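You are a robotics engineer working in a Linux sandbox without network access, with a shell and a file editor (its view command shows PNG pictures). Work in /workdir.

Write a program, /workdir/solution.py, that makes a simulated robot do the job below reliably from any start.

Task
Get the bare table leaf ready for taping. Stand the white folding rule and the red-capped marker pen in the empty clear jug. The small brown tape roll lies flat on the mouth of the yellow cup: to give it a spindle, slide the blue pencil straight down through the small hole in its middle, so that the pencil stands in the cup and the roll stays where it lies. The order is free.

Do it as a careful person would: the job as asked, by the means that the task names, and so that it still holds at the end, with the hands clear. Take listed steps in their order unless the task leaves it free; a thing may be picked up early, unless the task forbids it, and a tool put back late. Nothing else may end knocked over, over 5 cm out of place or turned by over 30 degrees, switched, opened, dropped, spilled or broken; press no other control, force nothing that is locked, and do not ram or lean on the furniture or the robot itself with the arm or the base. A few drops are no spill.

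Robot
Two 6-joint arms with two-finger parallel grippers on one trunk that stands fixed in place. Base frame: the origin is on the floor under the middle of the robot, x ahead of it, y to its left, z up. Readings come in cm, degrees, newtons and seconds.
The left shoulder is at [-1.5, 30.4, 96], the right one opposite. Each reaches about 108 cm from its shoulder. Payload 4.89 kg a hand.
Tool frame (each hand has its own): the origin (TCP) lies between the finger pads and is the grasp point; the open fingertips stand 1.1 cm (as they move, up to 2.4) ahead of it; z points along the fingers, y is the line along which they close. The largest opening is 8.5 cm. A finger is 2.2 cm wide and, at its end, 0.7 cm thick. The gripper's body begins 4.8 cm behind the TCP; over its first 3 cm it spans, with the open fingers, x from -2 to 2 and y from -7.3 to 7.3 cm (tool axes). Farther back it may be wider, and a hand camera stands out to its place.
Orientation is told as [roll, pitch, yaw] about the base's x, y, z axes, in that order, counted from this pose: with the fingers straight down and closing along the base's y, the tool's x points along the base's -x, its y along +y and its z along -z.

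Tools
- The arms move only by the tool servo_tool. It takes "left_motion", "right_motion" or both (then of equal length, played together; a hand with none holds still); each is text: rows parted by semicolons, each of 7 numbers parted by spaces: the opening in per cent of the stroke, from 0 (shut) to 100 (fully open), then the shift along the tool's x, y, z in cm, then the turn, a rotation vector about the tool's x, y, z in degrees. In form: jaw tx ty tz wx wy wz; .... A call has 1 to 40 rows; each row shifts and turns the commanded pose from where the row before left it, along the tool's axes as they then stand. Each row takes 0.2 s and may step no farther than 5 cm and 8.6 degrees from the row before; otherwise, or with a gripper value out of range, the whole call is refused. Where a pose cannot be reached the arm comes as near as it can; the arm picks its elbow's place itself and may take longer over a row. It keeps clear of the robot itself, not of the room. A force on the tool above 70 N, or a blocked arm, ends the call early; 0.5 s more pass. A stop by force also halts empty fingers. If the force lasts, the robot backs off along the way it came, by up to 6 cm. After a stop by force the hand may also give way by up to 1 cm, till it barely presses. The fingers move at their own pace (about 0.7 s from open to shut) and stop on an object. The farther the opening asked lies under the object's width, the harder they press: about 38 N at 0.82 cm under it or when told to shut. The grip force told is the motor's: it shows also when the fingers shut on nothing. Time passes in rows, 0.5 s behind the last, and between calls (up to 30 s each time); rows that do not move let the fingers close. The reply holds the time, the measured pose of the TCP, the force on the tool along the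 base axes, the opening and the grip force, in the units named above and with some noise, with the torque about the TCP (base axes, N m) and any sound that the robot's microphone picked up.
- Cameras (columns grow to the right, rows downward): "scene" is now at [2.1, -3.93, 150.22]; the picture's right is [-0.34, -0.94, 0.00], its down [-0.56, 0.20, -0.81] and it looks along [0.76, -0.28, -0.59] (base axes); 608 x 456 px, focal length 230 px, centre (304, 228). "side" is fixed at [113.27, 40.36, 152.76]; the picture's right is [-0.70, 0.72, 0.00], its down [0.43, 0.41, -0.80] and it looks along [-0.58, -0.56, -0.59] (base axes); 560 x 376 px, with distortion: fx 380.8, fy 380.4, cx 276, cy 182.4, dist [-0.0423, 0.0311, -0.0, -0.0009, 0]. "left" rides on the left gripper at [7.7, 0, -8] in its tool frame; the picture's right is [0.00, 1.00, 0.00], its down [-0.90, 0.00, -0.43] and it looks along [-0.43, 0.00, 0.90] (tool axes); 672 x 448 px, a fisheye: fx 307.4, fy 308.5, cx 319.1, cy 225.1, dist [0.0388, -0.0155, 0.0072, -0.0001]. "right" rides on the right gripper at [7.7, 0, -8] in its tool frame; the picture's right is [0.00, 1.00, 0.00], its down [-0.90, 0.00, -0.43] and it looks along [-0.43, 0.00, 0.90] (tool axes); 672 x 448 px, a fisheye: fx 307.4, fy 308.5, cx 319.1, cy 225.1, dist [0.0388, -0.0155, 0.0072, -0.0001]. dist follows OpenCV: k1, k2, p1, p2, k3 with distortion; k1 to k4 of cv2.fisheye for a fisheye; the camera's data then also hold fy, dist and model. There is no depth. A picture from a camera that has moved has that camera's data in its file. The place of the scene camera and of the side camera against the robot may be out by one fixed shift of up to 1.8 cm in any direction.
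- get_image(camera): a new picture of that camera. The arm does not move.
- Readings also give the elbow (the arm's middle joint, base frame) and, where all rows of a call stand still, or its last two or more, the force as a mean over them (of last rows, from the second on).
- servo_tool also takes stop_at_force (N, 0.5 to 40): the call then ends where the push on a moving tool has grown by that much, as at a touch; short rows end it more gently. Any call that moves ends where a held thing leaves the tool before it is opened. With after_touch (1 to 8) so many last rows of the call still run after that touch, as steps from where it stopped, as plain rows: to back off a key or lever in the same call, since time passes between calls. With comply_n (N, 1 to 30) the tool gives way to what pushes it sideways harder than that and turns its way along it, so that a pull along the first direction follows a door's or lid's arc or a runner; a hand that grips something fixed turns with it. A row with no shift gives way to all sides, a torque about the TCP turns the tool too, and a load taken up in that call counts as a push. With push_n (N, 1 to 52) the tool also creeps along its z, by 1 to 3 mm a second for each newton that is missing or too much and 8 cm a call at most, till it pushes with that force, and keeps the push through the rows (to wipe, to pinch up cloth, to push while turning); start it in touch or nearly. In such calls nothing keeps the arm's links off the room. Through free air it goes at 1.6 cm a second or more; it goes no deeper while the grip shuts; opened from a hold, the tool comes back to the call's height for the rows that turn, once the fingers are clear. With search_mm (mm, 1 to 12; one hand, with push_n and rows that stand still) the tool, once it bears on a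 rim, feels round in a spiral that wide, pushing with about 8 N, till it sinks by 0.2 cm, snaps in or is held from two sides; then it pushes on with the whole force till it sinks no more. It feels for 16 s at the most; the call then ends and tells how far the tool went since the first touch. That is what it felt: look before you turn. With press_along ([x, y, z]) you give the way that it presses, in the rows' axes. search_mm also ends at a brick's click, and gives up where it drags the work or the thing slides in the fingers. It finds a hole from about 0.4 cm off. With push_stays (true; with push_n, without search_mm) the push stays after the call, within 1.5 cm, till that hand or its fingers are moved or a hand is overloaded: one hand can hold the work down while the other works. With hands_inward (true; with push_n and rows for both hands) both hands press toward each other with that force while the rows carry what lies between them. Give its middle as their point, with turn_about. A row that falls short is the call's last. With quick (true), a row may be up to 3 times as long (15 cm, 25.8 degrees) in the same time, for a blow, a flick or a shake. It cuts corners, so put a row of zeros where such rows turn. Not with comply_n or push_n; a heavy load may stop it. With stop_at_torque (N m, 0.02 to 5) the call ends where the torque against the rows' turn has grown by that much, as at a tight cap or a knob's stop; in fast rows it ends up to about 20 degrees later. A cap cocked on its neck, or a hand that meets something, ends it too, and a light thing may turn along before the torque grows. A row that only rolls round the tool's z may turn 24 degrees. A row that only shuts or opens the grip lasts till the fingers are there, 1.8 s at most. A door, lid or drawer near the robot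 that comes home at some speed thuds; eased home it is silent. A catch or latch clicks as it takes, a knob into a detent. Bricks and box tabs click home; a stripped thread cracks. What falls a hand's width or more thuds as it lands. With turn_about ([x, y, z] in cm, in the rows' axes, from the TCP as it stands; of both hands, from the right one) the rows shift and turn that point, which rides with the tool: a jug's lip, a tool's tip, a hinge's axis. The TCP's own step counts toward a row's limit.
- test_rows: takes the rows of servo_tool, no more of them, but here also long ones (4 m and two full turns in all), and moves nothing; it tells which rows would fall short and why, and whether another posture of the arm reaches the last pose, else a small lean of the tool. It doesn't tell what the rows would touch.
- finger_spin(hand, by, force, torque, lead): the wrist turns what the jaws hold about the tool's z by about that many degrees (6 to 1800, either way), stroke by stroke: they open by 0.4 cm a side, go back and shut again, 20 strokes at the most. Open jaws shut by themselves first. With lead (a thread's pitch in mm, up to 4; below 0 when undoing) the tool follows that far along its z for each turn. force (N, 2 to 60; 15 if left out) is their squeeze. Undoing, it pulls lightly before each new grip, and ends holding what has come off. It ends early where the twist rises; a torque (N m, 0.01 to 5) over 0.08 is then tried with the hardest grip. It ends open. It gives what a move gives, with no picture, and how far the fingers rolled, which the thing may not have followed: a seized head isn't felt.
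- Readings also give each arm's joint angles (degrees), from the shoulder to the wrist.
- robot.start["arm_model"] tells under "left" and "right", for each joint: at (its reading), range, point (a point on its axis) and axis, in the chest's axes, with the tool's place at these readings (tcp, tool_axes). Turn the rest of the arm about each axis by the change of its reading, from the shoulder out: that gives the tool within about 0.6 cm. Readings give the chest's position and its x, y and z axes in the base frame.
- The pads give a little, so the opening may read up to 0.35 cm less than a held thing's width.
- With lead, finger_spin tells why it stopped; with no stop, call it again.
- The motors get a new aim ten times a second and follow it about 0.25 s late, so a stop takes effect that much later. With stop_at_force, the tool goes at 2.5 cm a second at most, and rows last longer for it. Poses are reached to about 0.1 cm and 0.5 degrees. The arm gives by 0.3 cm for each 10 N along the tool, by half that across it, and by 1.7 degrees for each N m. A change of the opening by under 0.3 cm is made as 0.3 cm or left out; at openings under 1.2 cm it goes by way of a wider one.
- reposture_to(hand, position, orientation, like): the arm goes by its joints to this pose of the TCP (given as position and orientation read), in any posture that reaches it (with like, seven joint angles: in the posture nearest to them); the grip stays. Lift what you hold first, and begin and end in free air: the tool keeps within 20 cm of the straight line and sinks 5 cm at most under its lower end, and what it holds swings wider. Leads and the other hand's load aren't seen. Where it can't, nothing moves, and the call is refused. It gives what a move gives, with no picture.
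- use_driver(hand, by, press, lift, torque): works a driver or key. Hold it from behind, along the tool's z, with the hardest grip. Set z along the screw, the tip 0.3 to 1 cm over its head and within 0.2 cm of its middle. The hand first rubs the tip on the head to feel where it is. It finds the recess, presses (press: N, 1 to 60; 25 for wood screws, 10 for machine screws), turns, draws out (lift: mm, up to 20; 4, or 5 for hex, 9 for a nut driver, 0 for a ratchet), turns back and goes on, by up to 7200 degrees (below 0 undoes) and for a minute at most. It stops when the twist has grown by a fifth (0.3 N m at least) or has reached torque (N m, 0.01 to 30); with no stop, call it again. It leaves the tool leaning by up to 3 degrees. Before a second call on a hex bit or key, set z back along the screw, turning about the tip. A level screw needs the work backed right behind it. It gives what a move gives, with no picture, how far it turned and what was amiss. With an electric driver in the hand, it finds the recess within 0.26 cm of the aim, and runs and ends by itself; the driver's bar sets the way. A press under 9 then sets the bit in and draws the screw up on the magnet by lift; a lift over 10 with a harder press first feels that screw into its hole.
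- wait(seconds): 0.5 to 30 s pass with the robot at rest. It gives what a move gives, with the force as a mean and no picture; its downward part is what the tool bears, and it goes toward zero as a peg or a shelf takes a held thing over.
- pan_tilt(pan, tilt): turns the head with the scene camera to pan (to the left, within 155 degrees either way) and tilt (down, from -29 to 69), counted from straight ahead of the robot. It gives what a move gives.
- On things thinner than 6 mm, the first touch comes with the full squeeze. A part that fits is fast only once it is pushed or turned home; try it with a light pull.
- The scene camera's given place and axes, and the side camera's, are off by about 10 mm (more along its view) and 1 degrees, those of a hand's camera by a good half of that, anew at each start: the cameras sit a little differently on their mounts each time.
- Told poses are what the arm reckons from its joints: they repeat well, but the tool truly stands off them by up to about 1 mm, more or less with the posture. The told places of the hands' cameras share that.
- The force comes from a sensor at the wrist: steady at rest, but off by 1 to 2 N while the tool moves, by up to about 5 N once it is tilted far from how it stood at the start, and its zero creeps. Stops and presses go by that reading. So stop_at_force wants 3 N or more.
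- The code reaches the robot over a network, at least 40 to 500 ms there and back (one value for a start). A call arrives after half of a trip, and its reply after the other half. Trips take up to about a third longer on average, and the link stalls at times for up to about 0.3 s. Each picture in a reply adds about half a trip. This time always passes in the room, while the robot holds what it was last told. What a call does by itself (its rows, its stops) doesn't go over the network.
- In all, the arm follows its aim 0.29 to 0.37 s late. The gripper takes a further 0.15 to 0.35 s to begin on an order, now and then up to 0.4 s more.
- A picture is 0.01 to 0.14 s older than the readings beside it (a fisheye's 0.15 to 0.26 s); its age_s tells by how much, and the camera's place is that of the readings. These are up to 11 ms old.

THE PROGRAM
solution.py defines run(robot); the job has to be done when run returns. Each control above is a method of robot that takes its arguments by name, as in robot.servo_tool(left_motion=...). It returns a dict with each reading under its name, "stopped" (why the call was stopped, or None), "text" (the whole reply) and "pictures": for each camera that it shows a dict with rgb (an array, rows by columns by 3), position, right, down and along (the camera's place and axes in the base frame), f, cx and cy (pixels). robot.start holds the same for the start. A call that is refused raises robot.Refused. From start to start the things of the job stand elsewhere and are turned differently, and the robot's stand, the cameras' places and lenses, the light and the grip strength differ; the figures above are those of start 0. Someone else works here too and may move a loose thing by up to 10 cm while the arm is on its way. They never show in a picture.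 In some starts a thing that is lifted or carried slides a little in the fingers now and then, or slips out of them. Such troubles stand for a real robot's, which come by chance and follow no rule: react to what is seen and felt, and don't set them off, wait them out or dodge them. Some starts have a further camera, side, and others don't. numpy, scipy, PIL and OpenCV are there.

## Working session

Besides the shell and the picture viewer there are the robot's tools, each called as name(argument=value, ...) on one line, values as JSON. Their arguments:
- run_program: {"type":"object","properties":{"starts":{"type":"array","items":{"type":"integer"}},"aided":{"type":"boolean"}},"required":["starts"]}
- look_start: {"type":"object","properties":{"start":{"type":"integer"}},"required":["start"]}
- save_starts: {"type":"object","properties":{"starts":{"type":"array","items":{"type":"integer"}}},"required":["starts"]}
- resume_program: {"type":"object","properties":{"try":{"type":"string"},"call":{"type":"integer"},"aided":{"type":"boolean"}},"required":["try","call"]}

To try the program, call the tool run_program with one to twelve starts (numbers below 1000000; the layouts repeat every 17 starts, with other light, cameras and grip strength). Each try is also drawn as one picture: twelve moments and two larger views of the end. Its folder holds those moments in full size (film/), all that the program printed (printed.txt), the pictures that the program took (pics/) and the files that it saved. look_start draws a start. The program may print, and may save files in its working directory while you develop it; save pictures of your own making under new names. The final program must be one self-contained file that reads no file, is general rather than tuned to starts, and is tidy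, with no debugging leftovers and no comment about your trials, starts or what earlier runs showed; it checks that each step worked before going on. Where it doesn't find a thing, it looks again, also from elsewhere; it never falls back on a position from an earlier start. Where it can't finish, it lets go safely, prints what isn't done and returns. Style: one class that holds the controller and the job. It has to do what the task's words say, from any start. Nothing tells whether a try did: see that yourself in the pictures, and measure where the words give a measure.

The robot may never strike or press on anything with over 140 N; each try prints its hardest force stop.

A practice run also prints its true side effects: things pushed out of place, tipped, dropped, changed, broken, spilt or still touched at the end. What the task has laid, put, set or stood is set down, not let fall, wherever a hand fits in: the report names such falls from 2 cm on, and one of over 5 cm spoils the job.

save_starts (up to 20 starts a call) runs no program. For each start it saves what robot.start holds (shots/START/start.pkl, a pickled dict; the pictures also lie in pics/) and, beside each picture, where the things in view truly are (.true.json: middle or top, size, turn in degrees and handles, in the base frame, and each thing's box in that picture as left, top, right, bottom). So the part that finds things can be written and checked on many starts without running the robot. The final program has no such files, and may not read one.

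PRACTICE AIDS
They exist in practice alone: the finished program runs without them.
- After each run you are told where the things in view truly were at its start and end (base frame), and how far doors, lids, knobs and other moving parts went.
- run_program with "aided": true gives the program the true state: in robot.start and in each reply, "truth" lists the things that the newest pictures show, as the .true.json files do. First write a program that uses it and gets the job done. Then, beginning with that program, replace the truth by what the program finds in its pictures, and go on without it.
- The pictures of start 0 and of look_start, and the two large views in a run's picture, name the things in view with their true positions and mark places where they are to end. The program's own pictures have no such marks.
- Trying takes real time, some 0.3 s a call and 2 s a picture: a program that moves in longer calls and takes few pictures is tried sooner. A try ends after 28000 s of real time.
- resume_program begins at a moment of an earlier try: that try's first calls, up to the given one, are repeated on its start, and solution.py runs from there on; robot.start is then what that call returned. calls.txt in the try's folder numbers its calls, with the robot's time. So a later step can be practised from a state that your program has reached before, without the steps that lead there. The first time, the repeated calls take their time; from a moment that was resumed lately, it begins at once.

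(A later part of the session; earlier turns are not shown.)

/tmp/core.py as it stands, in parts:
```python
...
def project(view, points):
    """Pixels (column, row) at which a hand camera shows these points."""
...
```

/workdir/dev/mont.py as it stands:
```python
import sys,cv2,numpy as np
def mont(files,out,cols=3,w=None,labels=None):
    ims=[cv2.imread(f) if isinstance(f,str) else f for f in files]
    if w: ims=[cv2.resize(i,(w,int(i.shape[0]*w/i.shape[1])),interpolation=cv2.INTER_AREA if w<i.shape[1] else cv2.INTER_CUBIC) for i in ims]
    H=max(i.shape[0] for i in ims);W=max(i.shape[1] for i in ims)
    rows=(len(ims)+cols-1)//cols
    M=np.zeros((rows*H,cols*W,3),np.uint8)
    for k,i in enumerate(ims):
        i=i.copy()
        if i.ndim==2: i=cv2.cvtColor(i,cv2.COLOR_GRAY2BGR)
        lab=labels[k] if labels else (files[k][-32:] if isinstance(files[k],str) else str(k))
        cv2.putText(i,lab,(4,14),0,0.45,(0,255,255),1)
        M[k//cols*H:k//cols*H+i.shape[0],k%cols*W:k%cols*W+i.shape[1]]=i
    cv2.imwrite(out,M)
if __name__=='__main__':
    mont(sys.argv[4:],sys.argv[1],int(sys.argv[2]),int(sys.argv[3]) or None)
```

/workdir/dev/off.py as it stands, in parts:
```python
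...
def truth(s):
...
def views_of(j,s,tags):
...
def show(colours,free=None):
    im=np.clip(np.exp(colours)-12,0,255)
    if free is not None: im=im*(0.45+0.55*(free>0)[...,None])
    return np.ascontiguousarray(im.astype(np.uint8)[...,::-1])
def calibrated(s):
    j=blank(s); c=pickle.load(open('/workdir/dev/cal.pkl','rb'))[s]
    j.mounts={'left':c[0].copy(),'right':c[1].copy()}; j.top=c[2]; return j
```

```bash
cd /workdir; cat src/a_head.py src/b_geom.py src/b2_cam.py src/c_motion.py
```

```text
"""Stand the marker and the folding rule in the jug, and slide the pencil through the tape roll.

Lengths are in cm and angles in degrees, in the base frame unless a comment says otherwise.
"""
from types import SimpleNamespace

import cv2
import numpy as np
from scipy.optimize import least_squares
from scipy.spatial.transform import Rotation, Slerp

X, Y, Z = np.eye(3)
FINGERS_DOWN = np.diag([-1.0, 1.0, -1.0])
SIDE = {"left": -1.0, "right": 1.0}
OTHER = {"left": "right", "right": "left"}
STROKE = 8.5
PAD_HALF_WIDTH = 1.1
TABLE_AREA = (35.0, 110.0, -85.0, 85.0)      # x and y range within reach that is searched

# The things, as measured. Heights count from the table top.
RODS = {
    "marker": SimpleNamespace(length=13.5, width=1.8, height=1.8, overhang=1.6, opening=4.0, tilts=(50, 45, 55, 40)),
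    "rule": SimpleNamespace(length=23.5, width=1.7, height=3.4, overhang=3.5, opening=5.0, tilts=(40, 45, 35, 50, 28)),
    "pencil": SimpleNamespace(length=17.2, width=0.75, height=0.75, overhang=1.1, opening=2.8, tilts=(55, 50, 45, 40)),
}
JUG = SimpleNamespace(foot=4.75, rim=5.75, height=14.5, floor=0.7, handle=9.9)
CUP = SimpleNamespace(radius=3.4, floor=0.7)
ROLL = SimpleNamespace(radius=4.9, bottom=16.5, top=18.1, core=1.1, hole=0.9)


def unit(v):
    v = np.asarray(v, float)
    return v / (np.linalg.norm(v, axis=-1, keepdims=True) + 1e-12)


def dot(a, b):
    return np.sum(a * b, axis=-1)


def heading(degrees):
    """Level unit vectors at these bearings."""
    a = np.radians(degrees)
    return np.stack([np.cos(a), np.sin(a), np.zeros_like(a)], -1)


def bearing(v):
    return np.degrees(np.arctan2(v[..., 1], v[..., 0]))


def turn(axis, degrees):
    return Rotation.from_rotvec(unit(axis) * np.asarray(degrees)[..., None], degrees=True).as_matrix()


def tool_axes(roll, pitch, yaw):
    return Rotation.from_euler("xyz", [roll, pitch, yaw], degrees=True).as_matrix() @ FINGERS_DOWN


def fingertip(opening):
    """How far the fingertips stand ahead of the TCP; they swing forward as they shut."""
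    return np.sqrt(5.7 ** 2 - (opening / 2 - 0.5) ** 2) - 3.25


def balls_along(a, b, radius, count):
    """A row of balls (x, y, z, radius) from a to b."""
    t = np.linspace(0, 1, count)[:, None]
    centres = np.asarray(a)[..., None, :] * (1 - t) + np.asarray(b)[..., None, :] * t
    return np.concatenate([centres, np.full(centres.shape[:-1] + (1,), radius)], -1)


def hand_balls(opening):
    """The gripper as balls in the tool frame; the first eight are the ends of the fingers."""
    tip, half = fingertip(opening), opening / 2
    quarter = [(0.7, half + 0.4, tip - 0.4, 0.45), (0.7, half + 0.4, tip - 1.5, 0.45),
               (0.5, half + 0.6, tip - 2.9, 0.7), (1.0, half + 1.0, tip - 4.9, 1.05),
               (1.0, half + 2.2, tip - 5.1, 1.05), (1.0, half / 2 + 3.8, tip - 7.2, 1.1),
               (1.0, 5.4, tip - 9.2, 1.2), (0.0, 1.6, -6.8, 2.1)]
    balls = [(i * x, j * y, z, r) for x, y, z, r in quarter for i in (-1, 1) for j in (-1, 1)]
    balls += [(-5.0, y, z, 1.4) for y in (-1.0, 1.0) for z in (-9.2, -11.2)]
    balls += [(0, 0, -11.5, 4.0), (0, 0, -15.0, 4.2), (8.2, 0, -9.8, 2.3), (5.3, 0, -11.3, 1.1)]
    return np.array(balls)


def placed(balls, position, axes):
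    """Balls of the tool frame, carried to these poses."""
    centres = np.einsum("...ab,nb->...na", axes, balls[:, :3]) + position[..., None, :]
    return np.concatenate([centres, np.broadcast_to(balls[:, 3:], centres.shape[:-1] + (1,))], -1)


def ball_gaps(balls, others):
    """For each ball, its gap to the nearest of the others."""
    a, b = balls[..., :3].astype(np.float32), others[:, :3].astype(np.float32)
    squared = dot(a, a)[..., None] + dot(b, b) - 2 * a @ b.T
    return (np.sqrt(np.maximum(squared, 0)) - others[:, 3].astype(np.float32)).min(-1) - balls[..., 3]


class Setback(Exception):
    """A step did not come out as planned; the job looks again and retries."""


def camera_frame(view, mount=None):
    """Place and axes of a picture's camera: as told, then corrected by the mount's shift and turn."""
    mount = view.mount if mount is None else mount
    return (view.told_at + view.told_axes @ mount[:3],
            view.told_axes @ Rotation.from_rotvec(mount[3:], degrees=True).as_matrix())


def lens_gain(view, angle):
    k, a2 = view.dist, angle * angle
    return 1 + a2 * (k[0] + a2 * (k[1] + a2 * (k[2] + a2 * k[3])))


def project(view, points):
    """Pixels (column, row) at which a hand camera shows these points."""
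    origin, axes = camera_frame(view)
    v = (points - origin) @ axes
    off_axis = np.hypot(v[..., 0], v[..., 1]) + 1e-9
    angle = np.minimum(np.arctan2(off_axis, v[..., 2]), 1.5)
    return view.centre + view.focal * v[..., :2] * (angle * lens_gain(view, angle) / off_axis)[..., None]


def lens_rays(view, pixels):
    """Lines of sight of these pixels, in the camera's axes."""
    flat = (pixels - view.centre) / view.focal
    angle = drawn = np.linalg.norm(flat, axis=-1, keepdims=True) + 1e-12
    for _ in range(6):
        angle = drawn / lens_gain(view, angle)
    return np.concatenate([flat / drawn * np.sin(angle), np.cos(angle)], -1)


def sample(view, points):
    """Log colours that a picture shows at these points (shape kept), and whether each is in free sight."""
    pixels = project(view, points).astype(np.float32)
    flat = pixels.reshape(-1, 2)
    flat = np.concatenate([flat, np.zeros((-len(flat) % 1024, 2), np.float32)]).reshape(-1, 1024, 2)
    count, shape = pixels.size // 2, pixels.shape[:-1]
    colours = cv2.remap(view.colours, flat, None, cv2.INTER_LINEAR, borderMode=cv2.BORDER_REPLICATE)
    free = cv2.remap(view.free, flat, None, cv2.INTER_NEAREST)
    return colours.reshape(-1, 3)[:count].reshape(*shape, 3), free.ravel()[:count].reshape(shape) > 0


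def grid(x0, x1, y0, y1, step, z):
    """Points of a level plane: rows go along x, columns along y."""
    x, y = np.meshgrid(np.arange(x0, x1, step), np.arange(y0, y1, step), indexing="ij")
    return np.stack([x, y, np.full_like(x, z)], -1)


def blur(image, sigma):
    return cv2.GaussianBlur(image, (0, 0), sigma)


def peak_offset(scores, i, j):
    """Sub-cell offset of a peak in a 2-D score, or None where the peak is no sharp one."""
    if not (0 < i < scores.shape[0] - 1 and 0 < j < scores.shape[1] - 1):
        return None
    s = scores[i - 1:i + 2, j - 1:j + 2].astype(float)
    mixed = (s[2, 2] + s[0, 0] - s[2, 0] - s[0, 2]) / 4
    curve = np.array([[s[2, 1] + s[0, 1] - 2 * s[1, 1], mixed], [mixed, s[1, 2] + s[1, 0] - 2 * s[1, 1]]])
    if np.linalg.eigvalsh(curve)[1] > -0.02:
        return None
    return -np.linalg.solve(curve, [(s[2, 1] - s[0, 1]) / 2, (s[1, 2] - s[1, 0]) / 2])

    # ------------------------------------------------------------------ arms

    def read_arm(self, hand):
        """Link lengths and joint limits of one arm, from the robot's own model."""
        model = self.robot.start["arm_model"][hand]
        chest = np.array(self.robot.start["chest position"])
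        point, axis = np.array(model["point"]) + chest, np.array(model["axis"])
        across = lambda v: np.linalg.norm(np.cross(v, axis[1]))
        wrist = point[5] + axis[5] * dot(point[6] - point[5], axis[5])
        limits = np.delete(np.array(model["range"], float), 2, 0) + [2.5, -2.5]
        limits[2, 0] = 20.0                  # short of a stretched elbow
        limits[4] = [18.0, 162.0]            # short of a wrist whose axes line up
        return SimpleNamespace(
            base=point[0], upper=across(point[3] - point[1]), fore=across(point[4] - point[3]),
            offset=dot(point[5] - point[0], axis[1]), neck=np.linalg.norm(wrist - point[5]),
            tool=np.linalg.norm(model["tcp"] + chest - wrist), limits=limits)

    def forward(self, hand, joints):
        """TCP, tool axes and the balls of the arm's links at these joint angles."""
        arm, s = self.arms[hand], SIDE[hand]
        q = np.moveaxis(np.radians(joints), -1, 0)[..., None]
        ahead = np.cos(q[0]) * X + s * np.sin(q[0]) * Y
        across = np.cross(Z, ahead)
        elbow = arm.base + arm.upper * (np.sin(q[1]) * ahead + np.cos(q[1]) * Z)
        knuckle = elbow + arm.fore * (np.sin(q[1] + q[2]) * ahead + np.cos(q[1] + q[2]) * Z)
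        pitch = q[1] + q[2] - q[3]
        neck = np.cos(pitch) * ahead - np.sin(pitch) * Z
        out = arm.offset * across
        wrist = knuckle + out + arm.neck * neck
        z = np.sin(q[4]) * np.cross(across, neck) + s * np.cos(q[4]) * across
        x = -np.cos(q[5]) * neck - s * np.sin(q[5]) * np.cross(z, neck)
        links = np.concatenate([
            balls_along((arm.base + elbow) / 2 + out, elbow + out, 7.0, 3),
            balls_along(elbow, knuckle, 5.8, 8),
            balls_along(knuckle - 0.15 * out, knuckle + 0.5 * out, 5.4, 2),
            balls_along(knuckle + out - 2 * neck, wrist - 3 * neck, 5.4, 3),
            balls_along(wrist - 2.5 * z, wrist + 5 * z, 5.2, 3)], -2)
        return wrist + arm.tool * z, np.stack([x, np.cross(z, x), z], -1), links

    def inverse(self, hand, position, axes):
        """Joint angles (elbow up) for these poses; NaN where the arm cannot take one."""
        arm, s = self.arms[hand], SIDE[hand]
        x, z = axes[..., 0], axes[..., 2]
        wrist = position - arm.tool * z - arm.base
        with np.errstate(invalid="ignore"):
            swing = bearing(wrist) - np.degrees(np.arcsin(arm.offset / np.hypot(wrist[..., 0], wrist[..., 1])))
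            ahead = heading(swing)
            across = np.cross(Z, ahead)
            neck = unit(np.cross(z, across))
            knuckle = wrist - arm.neck * neck
            far, high = dot(knuckle, ahead), knuckle[..., 2]
            bend = np.arccos((far ** 2 + high ** 2 - arm.upper ** 2 - arm.fore ** 2) / (2 * arm.upper * arm.fore))
            lift = np.arctan2(far, high) - np.arctan2(arm.fore * np.sin(bend), arm.upper + arm.fore * np.cos(bend))
            pitch = np.arctan2(-neck[..., 2], dot(neck, ahead))
            joints = np.degrees(np.stack([
                s * np.radians(swing), lift, bend, lift + bend - pitch, np.arccos(s * dot(z, across)),
                np.arctan2(-s * dot(x, np.cross(z, neck)), -dot(x, neck))], -1))
            allowed = np.all((joints >= arm.limits[:, 0]) & (joints <= arm.limits[:, 1]), -1)
        return np.where(allowed[..., None], joints, np.nan)

    def pose(self, hand):
        return np.array(self.state[hand + "_position"]), tool_axes(*self.state[hand + "_orientation"])

    def joints(self, hand):
        return np.delete(np.array(self.state[hand + "_joint angles"], float), 2)

    def opening(self, hand):
        return self.state[hand + "_gripper_width"]

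    def body(self, hand, joints, opening):
        """All balls of a hand and its arm."""
        position, axes, links = self.forward(hand, joints)
        return np.concatenate([placed(hand_balls(opening), position, axes), links], -2)
```

```bash
cd /workdir; cat src/d_route.py src/e_calib.py; cat dev/survey_job.py; cat dev/t5.py dev/t6.py
```

```text
    # ------------------------------------------------------------------ keeping clear

    def thing_gaps(self, balls, without=()):
        """For each ball, its gap to the nearest thing on the table."""
        height = balls[..., 2] - self.top
        gap = np.full(height.shape, 99.0)
        for name, thing in self.things.items():
            if name in without:
                continue
            out = np.hypot(balls[..., 0] - thing.at[0], balls[..., 1] - thing.at[1])
            if name == "cup":
                side = np.hypot(np.maximum(out - CUP.radius, 0), np.maximum(height - ROLL.bottom, 0))
                roll = np.hypot(np.maximum(out - ROLL.radius, 0), height - np.clip(height, ROLL.bottom, ROLL.top))
                gap = np.minimum(gap, np.minimum(side, roll) - balls[..., 3])
            elif name == "jug":
                level = np.clip(height, 0, JUG.height)
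                wall = JUG.foot + (JUG.rim - JUG.foot) * level / JUG.height
                gap = np.minimum(gap, np.hypot(out - wall, height - level) - 0.15 - balls[..., 3])
                gap = np.minimum(gap, ball_gaps(balls, self.handle_balls(thing)))
            else:
                gap = np.minimum(gap, ball_gaps(balls, self.rod_balls(name, thing.at, thing.along)))
        return gap

    @staticmethod
    def handle_balls(jug):
        """The jug's handle, or a ring for all the places where it may be."""
        ways = heading(np.arange(0, 360, 15.0) if jug.handle is None else jug.handle + np.array([-6.0, 6.0]))
        bend = jug.at + JUG.handle * ways + 11.5 * Z
        return np.concatenate([balls_along(bend, bend - 8 * Z, 1.3, 4),
                               balls_along(bend - 3 * ways + Z, bend - 1.5 * ways + Z, 1.2, 2)], 1).reshape(-1, 4)

    @staticmethod
    def rod_balls(name, middle, along):
        rod = RODS[name]
        radius = max(rod.width, rod.height) / 2
        half = along * (rod.length / 2 - 0.6 * radius)
        return balls_along(middle - half, middle + half, radius, 13)

    def room(self, hand, joints, opening, load=None, without=(), at_table=False):
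        """The least gap that the arm and its load leave at each of these postures; -99 where there is none.

        With at_table, the ends of the fingers and the load are allowed down to the table.
        """
        valid = ~np.isnan(joints).any(-1)
        least = np.full(valid.shape, -99.0)
        if valid.any():
            position, axes, links = self.forward(hand, joints[valid])
            balls = np.concatenate([placed(hand_balls(opening), position, axes), links], -2)
            table = (balls[..., 2] - balls[..., 3] - self.top)[:, 12 if at_table else 0:].min(-1)
            if load is not None:
                carried = placed(load, position, axes)
                balls = np.concatenate([balls, carried], -2)
                if not at_table:
                    table = np.minimum(table, (carried[..., 2] - carried[..., 3] - self.top).min(-1))
            arm = ball_gaps(balls, self.other_arm(hand)).min(-1) - 2.5
            least[valid] = np.minimum(np.minimum(table, arm), self.thing_gaps(balls, without).min(-1))
        return least

    def route(self, hand, start, goal, opening, load=None, without=()):
        """A clear way between two postures, as low and direct as may be: TCP positions and axes, or None."""
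        ends = np.array([start, goal])
        (a, b), _, _ = self.forward(hand, ends)
        wanted = min(2.0, self.room(hand, ends, opening, load, without).min() - 0.2)
        t = np.linspace(0, 1, 61)
        high = max(a[2], b[2])
        ways = [((a + b) / 2, (a + b) / 2, 0.5)]
        for lift in (0, 4, 8, 13, 19, 26):
            for pull in (0, 0.2, 0.45):
                c, d = (np.append(p[:2] + pull * (self.home(hand)[:2] - p[:2]), high + lift) for p in (a, b))
                ways.append((c, d, 0.2))
        for c, d, part in ways:
            knots = [0, part - 1e-6, 1 - part, 1]
            position = np.stack([np.interp(t, knots, [a[k], c[k], d[k], b[k]]) for k in range(3)], -1)
            for first, last in ((0, 1), (0.2, 0.8), (0.1, 0.45), (0.55, 0.9)):
                share = np.clip((t - first) / (last - first), 0, 1)[:, None]
                axes = self.forward(hand, start + share * (goal - start))[1]
                joints = self.inverse(hand, position[1:], axes[1:])
                smooth = np.all(np.abs(np.diff(np.vstack([start, joints]), axis=0)) < 25)
                if smooth and self.room(hand, joints, opening, load, without).min() >= wanted:
                    return position, axes
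        return None

    @staticmethod
    def home(hand):
        return np.array([48.0, -46.0 * SIDE[hand], 122.0])

    # ------------------------------------------------------------------ moving

    def servo(self, hand, rows, **options):
        text = "; ".join(" ".join(f"{v:.4f}" for v in [100 * self.jaws[hand] / STROKE, *row]) for row in rows)
        self.state = self.robot.servo_tool(**{hand + "_motion": text}, **options)
        return self.state["stopped"]

    def follow(self, hand, positions, axes, pace=3.5, **options):
        """Run through these poses at pace cm (or twice as many degrees) a row; tells why it stopped, if it did."""
        here, facing = self.pose(hand)
        positions = np.vstack([here, positions])
        turns = Rotation.from_matrix(np.concatenate([facing[None], np.reshape(axes, (-1, 3, 3))]))
        steps = np.maximum(np.linalg.norm(np.diff(positions, axis=0), axis=1),
                           np.degrees((turns[:-1].inv() * turns[1:]).magnitude()) / 2)
        gone = np.concatenate([[0], np.cumsum(steps + 1e-6)])
        count = int(np.ceil(gone[-1] / pace))
        marks = np.cumsum(np.concatenate([[0, 0.4], np.ones(count), [0.4]]) if count > 2 else [0] + [1] * count)
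        marks = np.minimum(marks / marks[-1] * gone[-1], gone[-1])[1:]
        aims = zip(np.stack([np.interp(marks, gone, positions[:, k]) for k in range(3)], -1),
                   Slerp(gone, turns)(marks).as_matrix())
        aims = list(aims)
        for first in range(0, len(aims), 40):
            here, facing = self.pose(hand)
            rows = []
            for position, new in aims[first:first + 40]:
                rows.append([*facing.T @ (position - here), *Rotation.from_matrix(facing.T @ new).as_rotvec(degrees=True)])
                here, facing = position, new
            stopped = self.servo(hand, rows, **options)
            if stopped:
                return stopped
            if np.linalg.norm(self.pose(hand)[0] - here) > 1.0:
                return "fell short"
        return None

    def glide(self, hand, position, axes, pace=2.0):
        """Go straight to a pose."""
        stopped = self.follow(hand, position, axes, pace)
        if stopped:
            raise Setback(f"the {hand} hand stopped: {stopped}")

    def travel(self, hand, position, axes, load=None, without=(), pace=3.5):
        """Go to a pose by a clear way."""
        goal = self.inverse(hand, position, axes)
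        opening = max(self.opening(hand), self.jaws[hand])
        way = None if np.isnan(goal).any() else self.route(hand, self.joints(hand), goal, opening, load, without)
        if way is None:
            raise Setback(f"no clear way for the {hand} hand")
        self.glide(hand, way[0][1:], way[1][1:], pace)

    def set_jaws(self, hand, opening):
        self.jaws[hand] = opening
        self.servo(hand, np.zeros((6, 6)))

    # ------------------------------------------------------------------ pictures and calibration

    def look(self, hand):
        """A new picture of a hand's camera, with the parts that the robot itself hides masked."""
        self.state = self.robot.wait(seconds=0.5)
        picture = self.robot.get_image(camera=hand)["pictures"][hand]
        u, _, vt = np.linalg.svd(np.column_stack([picture["right"], picture["down"], picture["along"]]))
        view = SimpleNamespace(
            hand=hand, told_at=np.array(picture["position"], float), told_axes=u @ vt, mount=self.mounts[hand],
            centre=np.array([picture["cx"], picture["cy"]]), focal=np.array([picture["f"], picture["fy"]]),
            dist=picture["dist"], colours=np.log(picture["rgb"].astype(np.float32) + 12), tool=self.pose(hand))
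        rows, columns = view.colours.shape[:2]
        pixels = np.stack(np.meshgrid(np.arange(columns // 2) * 2 + 0.5, np.arange(rows // 2) * 2 + 0.5), -1)
        origin, axes = camera_frame(view)
        rays = lens_rays(view, pixels)
        own = placed(hand_balls(self.opening(hand))[:32], *view.tool)
        hidden = rays[..., 2] < np.cos(np.radians(61))
        for balls, margin in ((own, 0.7 if not view.mount.any() else 0.25), (self.other_arm(hand), 0.8)):
            away = np.linalg.norm(balls[:, :3] - origin, axis=1)
            limit = np.sqrt(np.maximum(1 - ((balls[:, 3] + margin) / away) ** 2, 0))
            hidden |= np.any(rays @ (unit(balls[:, :3] - origin) @ axes).T > limit, -1)
        hidden = cv2.morphologyEx(hidden.astype(np.uint8), cv2.MORPH_CLOSE, np.ones((7, 7), np.uint8))
        view.free = cv2.resize(1 - hidden, (columns, rows), interpolation=cv2.INTER_NEAREST)
        return view

    def other_arm(self, hand):
        other = OTHER[hand]
        return self.body(other, self.joints(other), self.opening(other))

    def match_grain(self, views):
        """Lines of sight (spot, view, 3; zero where unseen) of spots on the table that several views show."""
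        step, half, reach = 0.2, 12, 10
        plane = grid(*TABLE_AREA, step, self.top)
        grains, frees = [], []
        for view in views:
            colours, free = sample(view, plane)
            down = plane - camera_frame(view)[0]
            free &= np.hypot(down[..., 0], down[..., 1]) < -1.5 * down[..., 2]
            grains.append(blur(colours.mean(-1), 1) - blur(colours.mean(-1), 5))
            frees.append(cv2.erode(free.astype(np.uint8), np.ones((2 * (half + reach) + 1,) * 2, np.uint8), borderValue=0))
        spots, unused, span = [], np.ones_like(frees[0]), half + reach
        for first, grain in enumerate(grains):
            corners = cv2.goodFeaturesToTrack(grain, 150, 0.0005, 14, mask=frees[first] * unused, blockSize=13)
            for j, i in [] if corners is None else corners[:, 0].astype(int):
                patch = grain[i - half:i + half + 1, j - half:j + half + 1]
                rays = np.zeros((len(views), 3))
                for k, view in enumerate(views):
                    if frees[k][i, j]:
                        window = grains[k][i - span:i + span + 1, j - span:j + span + 1]
                        scores = cv2.matchTemplate(window, patch, cv2.TM_CCOEFF_NORMED)
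                        best = np.unravel_index(scores.argmax(), scores.shape)
                        offset = peak_offset(scores, *best) if scores.max() > 0.75 else None
                        if offset is not None:
                            point = plane[i, j] + np.append((best + offset - reach) * step, 0)
                            rays[k] = lens_rays(view, project(view, point))
                if np.count_nonzero(rays[:, 2]) >= 3:
                    spots.append(rays)
                    cv2.circle(unused, (int(j), int(i)), 12, 0, -1)
        return np.array(spots).reshape(-1, len(views), 3)

    def calibrate(self, views):
        """Find how the hand cameras truly sit, and the table's height, from the grain seen in these views."""
        rays = self.match_grain(views)
        seen = rays[..., 2] > 0
        if min(seen[:, [view.hand == hand for view in views]].any(1).sum() for hand in SIDE) < 30:
            return False

        def meet(mounts):
            frames = [camera_frame(view, mounts[:6] if view.hand == "left" else mounts[6:]) for view in views]
            origins, axes = (np.array(part) for part in zip(*frames))
            sight = np.einsum("vab,svb->sva", axes, rays)
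            across = (np.eye(3) - sight[..., :, None] * sight[..., None, :]) * seen[..., None, None]
            points = np.linalg.solve(across.sum(1), np.einsum("svab,vb->sa", across, origins)[..., None])[..., 0]
            return points, np.einsum("svab,svb->sva", across, unit(points[:, None] - origins)) * views[0].focal[0]

        fit = least_squares(lambda mounts: np.append(meet(mounts)[1][seen], 0.3 * mounts),
                            np.append(self.mounts["left"], self.mounts["right"]), loss="cauchy", f_scale=0.4)
        points, misses = meet(fit.x)
        heights = points[np.linalg.norm(misses, axis=-1).max(1) < 1.0, 2]
        if len(heights) < 60:
            return False
        self.mounts["left"][:], self.mounts["right"][:] = fit.x[:6], fit.x[6:]
        self.top = np.median(heights[heights < np.percentile(heights, 70)])
        return True

    def __init__(self, robot):
        self.robot, self.state = robot, robot.start
        self.arms = {hand: self.read_arm(hand) for hand in SIDE}
        self.jaws = {hand: STROKE for hand in SIDE}
        self.things = {}
        self.top = 82.0
        self.mounts={h:np.zeros(6) for h in SIDE}

import pickle
def run(robot):
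    j=LeafJob(robot); log=[]
    T={t['name']:t for t in robot.start['truth']}
    def snap(c,tag):
        j.state=robot.wait(seconds=0.5)
        r=robot.get_image(camera=c); T.update({t['name']:t for t in r['truth']})
        log.append(dict(tag=tag,cam=c,pic=r['pictures'][c],pose=j.pose(c) if c in SIDE else None,truth=r['truth'],opening=j.opening(c) if c in SIDE else 0))
    for h in SIDE: j.travel(h,j.home(h),FINGERS_DOWN)
    for h in SIDE:
        m=-SIDE[h]
        for k,(p,o) in enumerate([((64,46,118),(0,0,0)),((66,40,112),(0,0,-85)),((68,24,112),(25,0,0)),((64,12,118),(0,0,0)),((64,22,112),(0,0,85)),((54,30,112),(0,-25,0))]):
            j.travel(h,np.array([p[0],m*p[1],p[2]]),tool_axes(m*o[0],o[1],m*o[2]))
            snap(h,'survey')
        j.travel(h,j.home(h),FINGERS_DOWN); snap(h,'home')
    snap('scene','scene')
    j.top=92
    for name,h,z in (('measuring jug','right',110),('wetting cup','left',110),('pencil','left',106),('marker pen','right',106),('folding rule','right',106)):
        c=T[name]['centre']
        try:
            j.travel(h,np.array([min(c[0],76),c[1],z]),FINGERS_DOWN); snap(h,name)
            j.travel(h,j.home(h),FINGERS_DOWN)
        except Setback as e: pass
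    pickle.dump(log,open('log.pkl','wb'))
from off import *
C={};ims=[]
for s in range(17):
    j=blank(s); V=views_of(j,s,['survey']); t0=time.time()
    ok=j.calibrate(V); a=np.append(j.mounts['left'],j.mounts['right']).copy(); t=j.top
    n=len(j.match_grain(V))
    ok=j.calibrate(V)
    print(s,ok,n,j.mounts['left'],j.mounts['right'],'%.2f %.2f'%(t,j.top),'chg %.2f'%np.abs(a-np.append(j.mounts['left'],j.mounts['right'])).max(),'%.1fs'%(time.time()-t0))
    C[s]=(j.mounts['left'],j.mounts['right'],j.top)
    for v in (V[0],V[6]):
        p,R=v.tool; im=show(v.colours)
        big=cv2.resize(im,None,fx=4,fy=4,interpolation=cv2.INTER_CUBIC)
        cr=[]
        for sy in (-1,1):
            pts=np.array([[x,sy*y,1.1] for x in (-1.1,1.1) for y in (4.265,4.965)])@R.T+p
            uv=(project(v,pts)+0.5)*4-0.5
            for q in uv: cv2.circle(big,tuple(np.round(q).astype(int)),2,(0,0,255),-1)
            c=uv[2:].mean(0).astype(int); cr.append(big[c[1]-40:c[1]+160,c[0]-90:c[0]+90])
        if s<8: ims.append(np.hstack(cr))
pickle.dump(C,open('/workdir/dev/cal.pkl','wb'))
mont(ims,'/tmp/a.png',4)
from off import *
import warnings; warnings.simplefilter('ignore')
ims=[];strips=[]
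for s in range(17):
    j=calibrated(s); V=views_of(j,s,['survey']); T=truth(s)
    if s in (2,4,6,9,10,13):
        G=grid(*TABLE_AREA,0.25,j.top+0.6)
        S=[sample(v,G) for v in V]
        A=np.array([np.where(f[...,None],c,np.nan) for c,f in S])
        ims.append(show(np.nan_to_num(np.nanmedian(A,0))))
    row=[]
    for n,tag in (('pencil','pencil'),('marker','marker pen'),('rule','folding rule')):
        W=views_of(j,s,[tag])
        t=T[n]; a=np.arange(-13,13,0.04); b=np.arange(-1.6,1.6,0.04)
        P=t.at+a[None,:,None]*t.along+b[:,None,None]*np.cross(Z,t.along)+(1.7*Z if n=='rule' else 0)
        im=show(*sample(W[0],P)) if W else np.zeros((80,650,3),np.uint8)
        for k in (-1,0,1): cv2.line(im,(int((13+k*RODS[n].length/2)/0.04),0),(int((13+k*RODS[n].length/2)/0.04),25),(0,255,0),1)
        cv2.line(im,(0,40),(20,40),(0,255,0),1)
        row.append(im[:,80:-80] if n!='rule' else im)
    strips.append(np.hstack(row))
mont(ims,'/tmp/a.png',2); mont(strips,'/tmp/b.png',1)
```

```bash
cd /workdir/dev; nproc; python3 t5.py; cp /tmp/a.png /tmp/tips.png; python3 t6.py
```

```text
2
0 True 318 [ 0.08  0.39  0.64  0.05  0.1  -0.59] [ 0.77  0.29 -0.42  0.17  0.2   0.23] 82.06 82.06 chg 0.01 5.0s
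1 True 317 [-0.45 -0.28  1.47 -0.25  0.07 -0.03] [ 0.72  0.08 -1.17  0.08 -0.15 -0.11] 82.05 82.04 chg 0.02 5.2s
2 True 320 [ 0.31 -0.04 -0.6   0.31  0.13  0.  ] [ 0.23 -0.05  0.51 -0.33 -1.05 -0.  ] 82.07 82.08 chg 0.03 5.5s
3 True 314 [-0.21 -0.58  0.95 -0.81  0.04  0.05] [ 0.31  0.27  0.81  0.35 -0.68  0.26] 81.98 81.98 chg 0.01 5.1s
4 True 321 [-0.23  0.51 -0.43 -0.31 -0.25  0.32] [-0.87  0.22  0.82  0.14  0.22  0.18] 82.01 82.01 chg 0.02 5.6s
5 True 287 [ 0.58  0.41  1.72 -0.56 -0.46 -0.55] [ 0.75  0.29  0.95 -0.31  0.57  0.02] 81.98 81.98 chg 0.03 5.4s
6 True 291 [-0.27 -0.22  1.14  0.28  0.13  0.46] [-0.05  0.06  0.91 -0.06 -0.02 -0.31] 82.10 82.11 chg 0.03 5.4s
7 True 346 [-0.49  0.48  0.62 -0.11 -0.48 -0.  ] [ 0.2  -0.16  1.98 -0.45 -0.09 -0.52] 82.05 82.05 chg 0.02 5.1s
8 True 302 [-0.29  0.12  0.1   0.01  0.45 -0.34] [ 1.09 -0.62  1.3  -0.18  0.05 -0.05] 81.98 81.98 chg 0.01 5.5s
9 True 311 [-0.27  0.5   0.51 -0.55 -0.51 -0.79] [ 0.59  0.01 -0.17  0.05  0.41  0.04] 82.05 82.04 chg 0.04 5.7s
10 True 310 [-0.34  0.29 -0.5  -0.13  0.09  0.56] [-0.11  0.19  1.11  0.43  0.2   0.3 ] 82.09 82.10 chg 0.01 5.0s
11 True 318 [-0.21  0.36  0.56  0.27 -0.73 -0.73] [-0.09 -0.76  0.02  0.48 -0.05  0.19] 82.07 82.07 chg 0.02 5.2s
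12 True 287 [ 0.43 -0.37  0.43 -0.35  0.42  0.14] [-0.81  0.42  0.87 -0.37  0.16  0.12] 82.09 82.11 chg 0.03 5.2s
13 True 362 [-0.22 -0.13 -2.13  0.23  0.2   0.19] [ 0.24  0.31 -0.08 -0.26  0.33  0.77] 82.08 82.07 chg 0.02 5.2s
14 True 308 [-0.4   0.57  0.41  0.27  0.53  0.2 ] [-0.25  0.28  0.51 -0.4  -0.11  0.18] 82.05 82.05 chg 0.01 5.0s
15 True 332 [-0.19  0.28 -0.62 -0.58 -0.    0.19] [-0.57  0.28  0.26 -0.09 -0.21  0.24] 82.00 82.01 chg 0.02 5.2s
16 True 302 [-0.78  0.35 -0.02 -0.19  0.49  0.43] [-0.15  0.67  1.49 -0.44  0.02  0.29] 82.03 82.03 chg 0.02 5.4s
```

View /tmp/b.png

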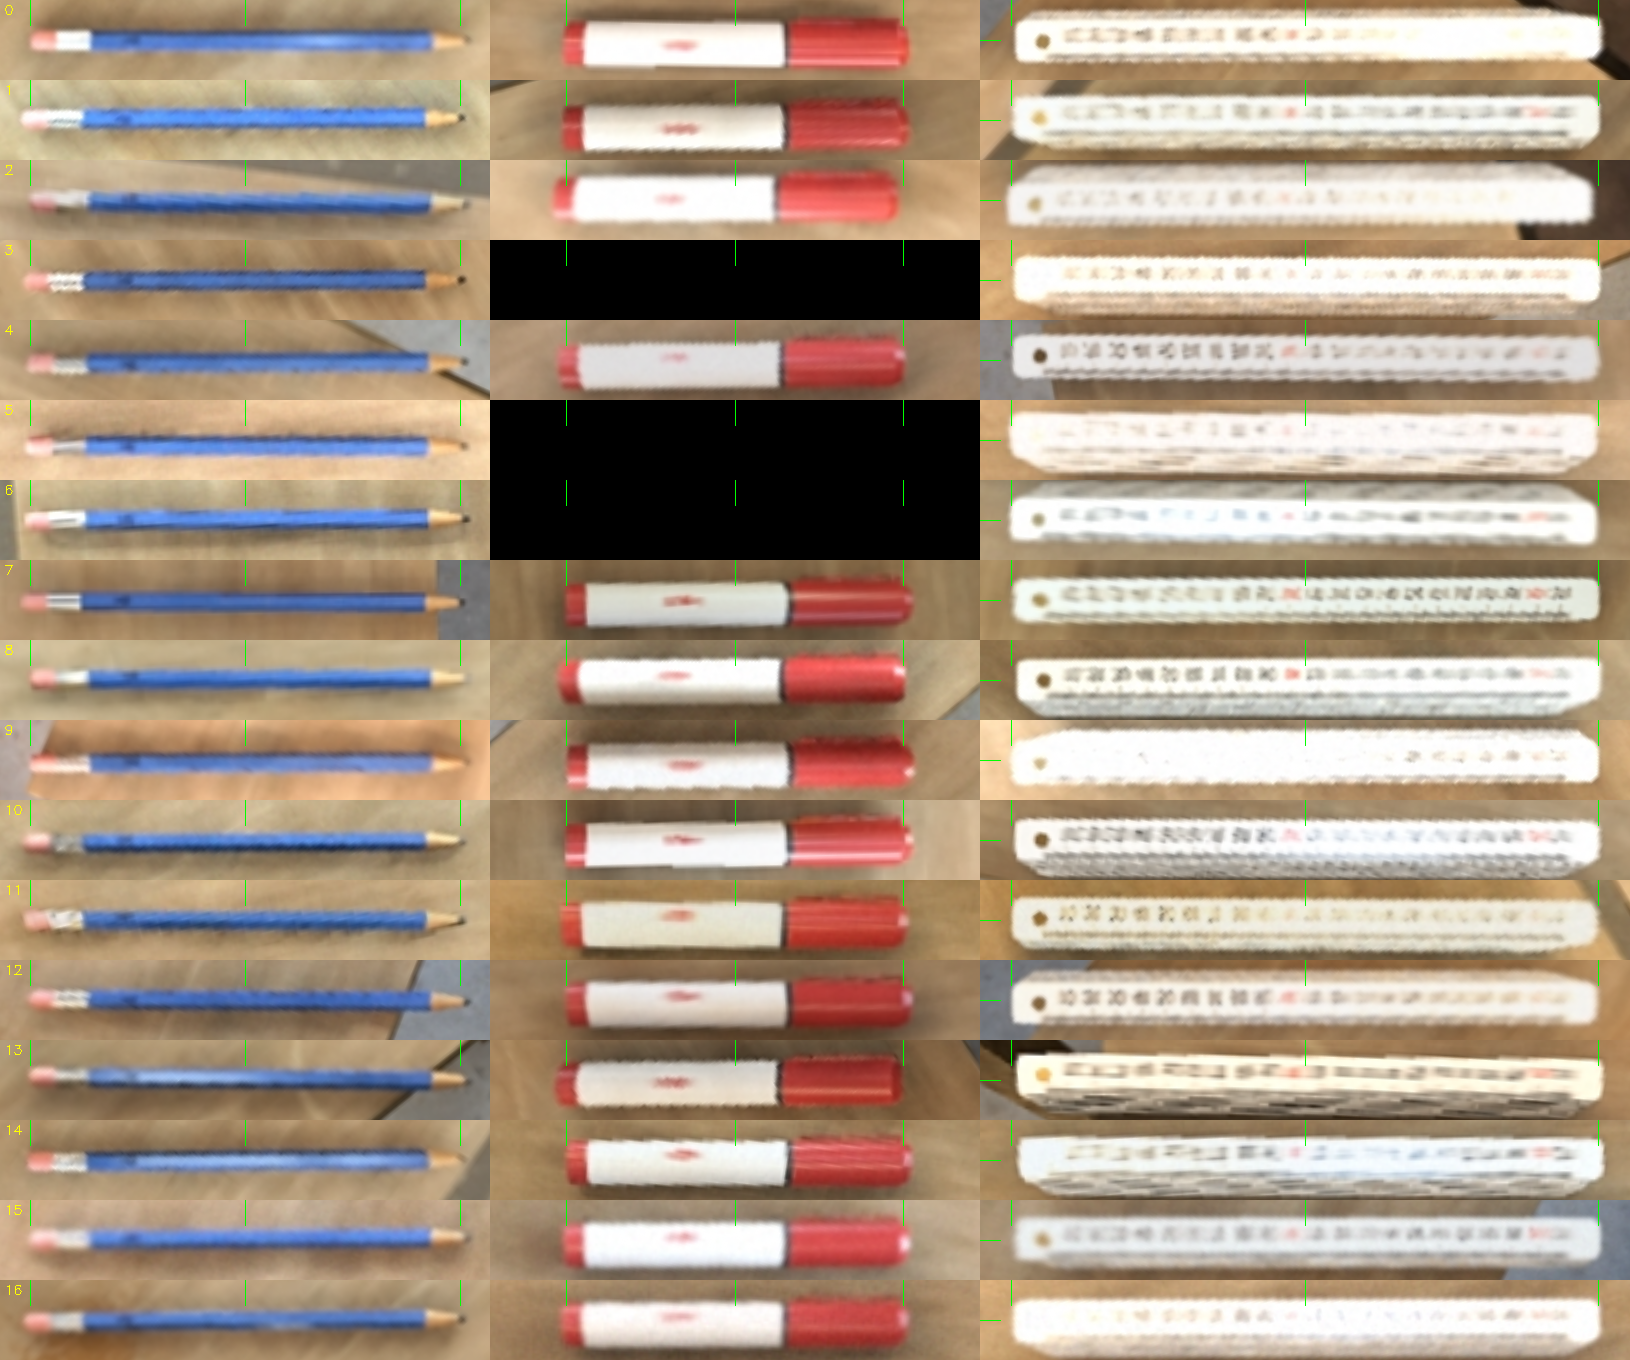

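View /tmp/tips.png

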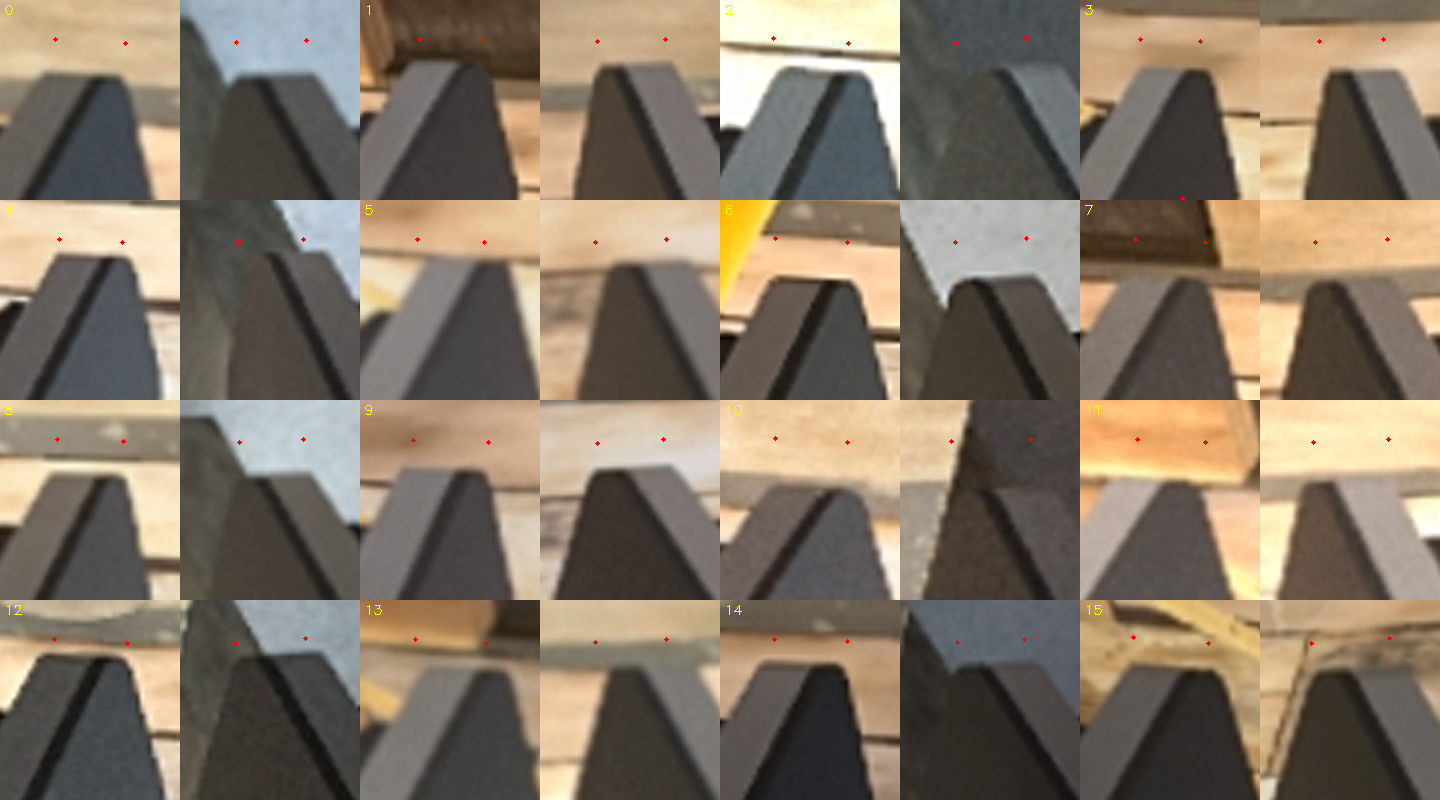

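View /tmp/a.png

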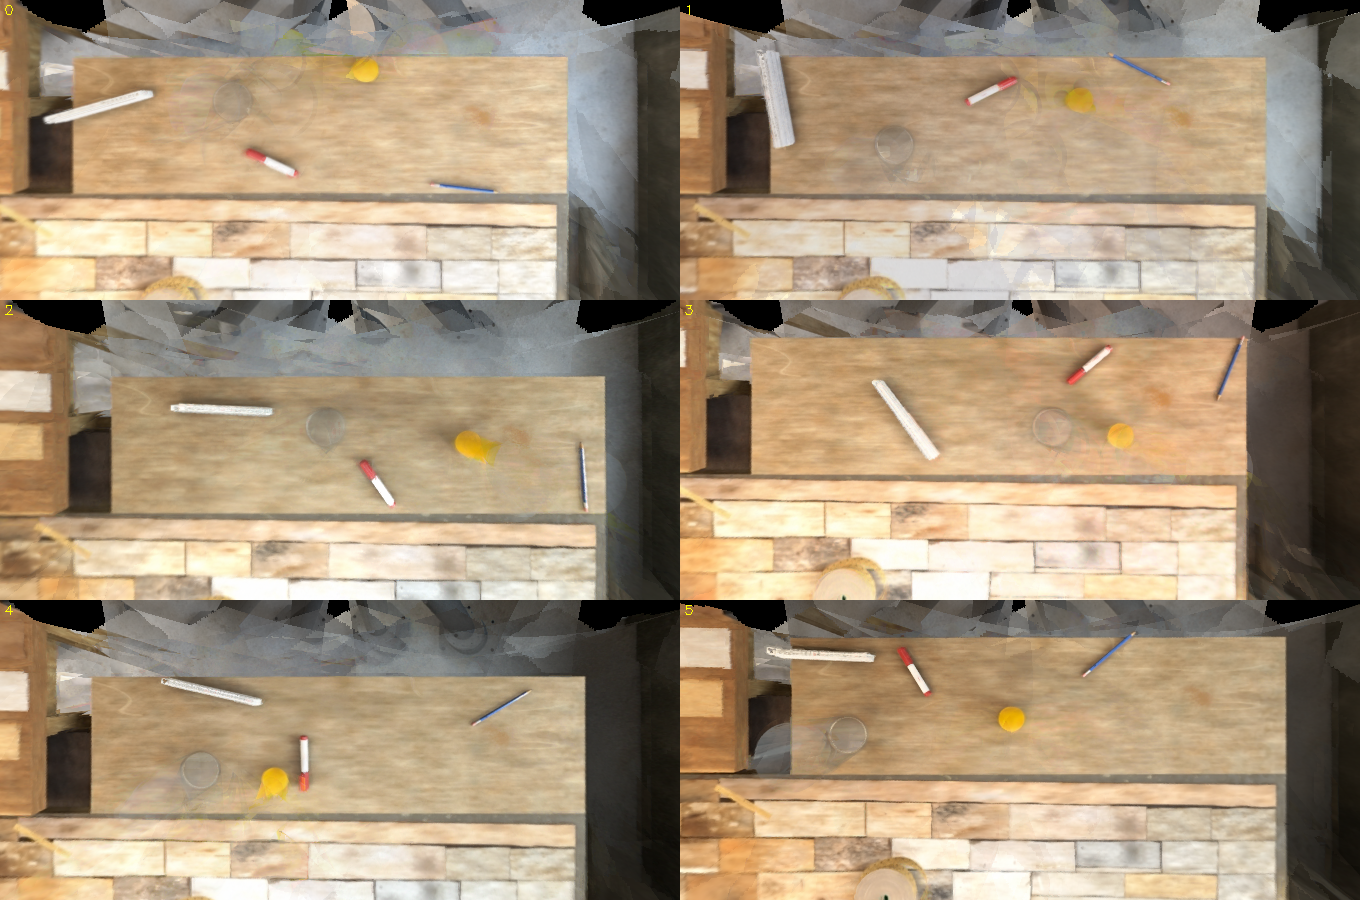

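```bash
cd /workdir/dev; cat > t7.py <<'E'
from off import *
ims=[]
for s in (0,1,3,5,8,9,11,13,14,16):
    j=calibrated(s); T=truth(s)
    for tag,n,z in (('measuring jug','jug',7),):
        W=views_of(j,s,[tag])+views_of(j,s,['survey'])[9:10]
        for v in W:
            c=project(v,T[n].at+z*Z).astype(int); im=show(v.colours)
            im=cv2.copyMakeBorder(im,200,200,200,200,0)
            ims.append(cv2.resize(im[c[1]+200-130:c[1]+200+130,c[0]+200-130:c[0]+200+130],None,fx=1.25,fy=1.25))
mont(ims,'/tmp/a.png',5)
E
python3 t7.py
```

```text
(no output)
```

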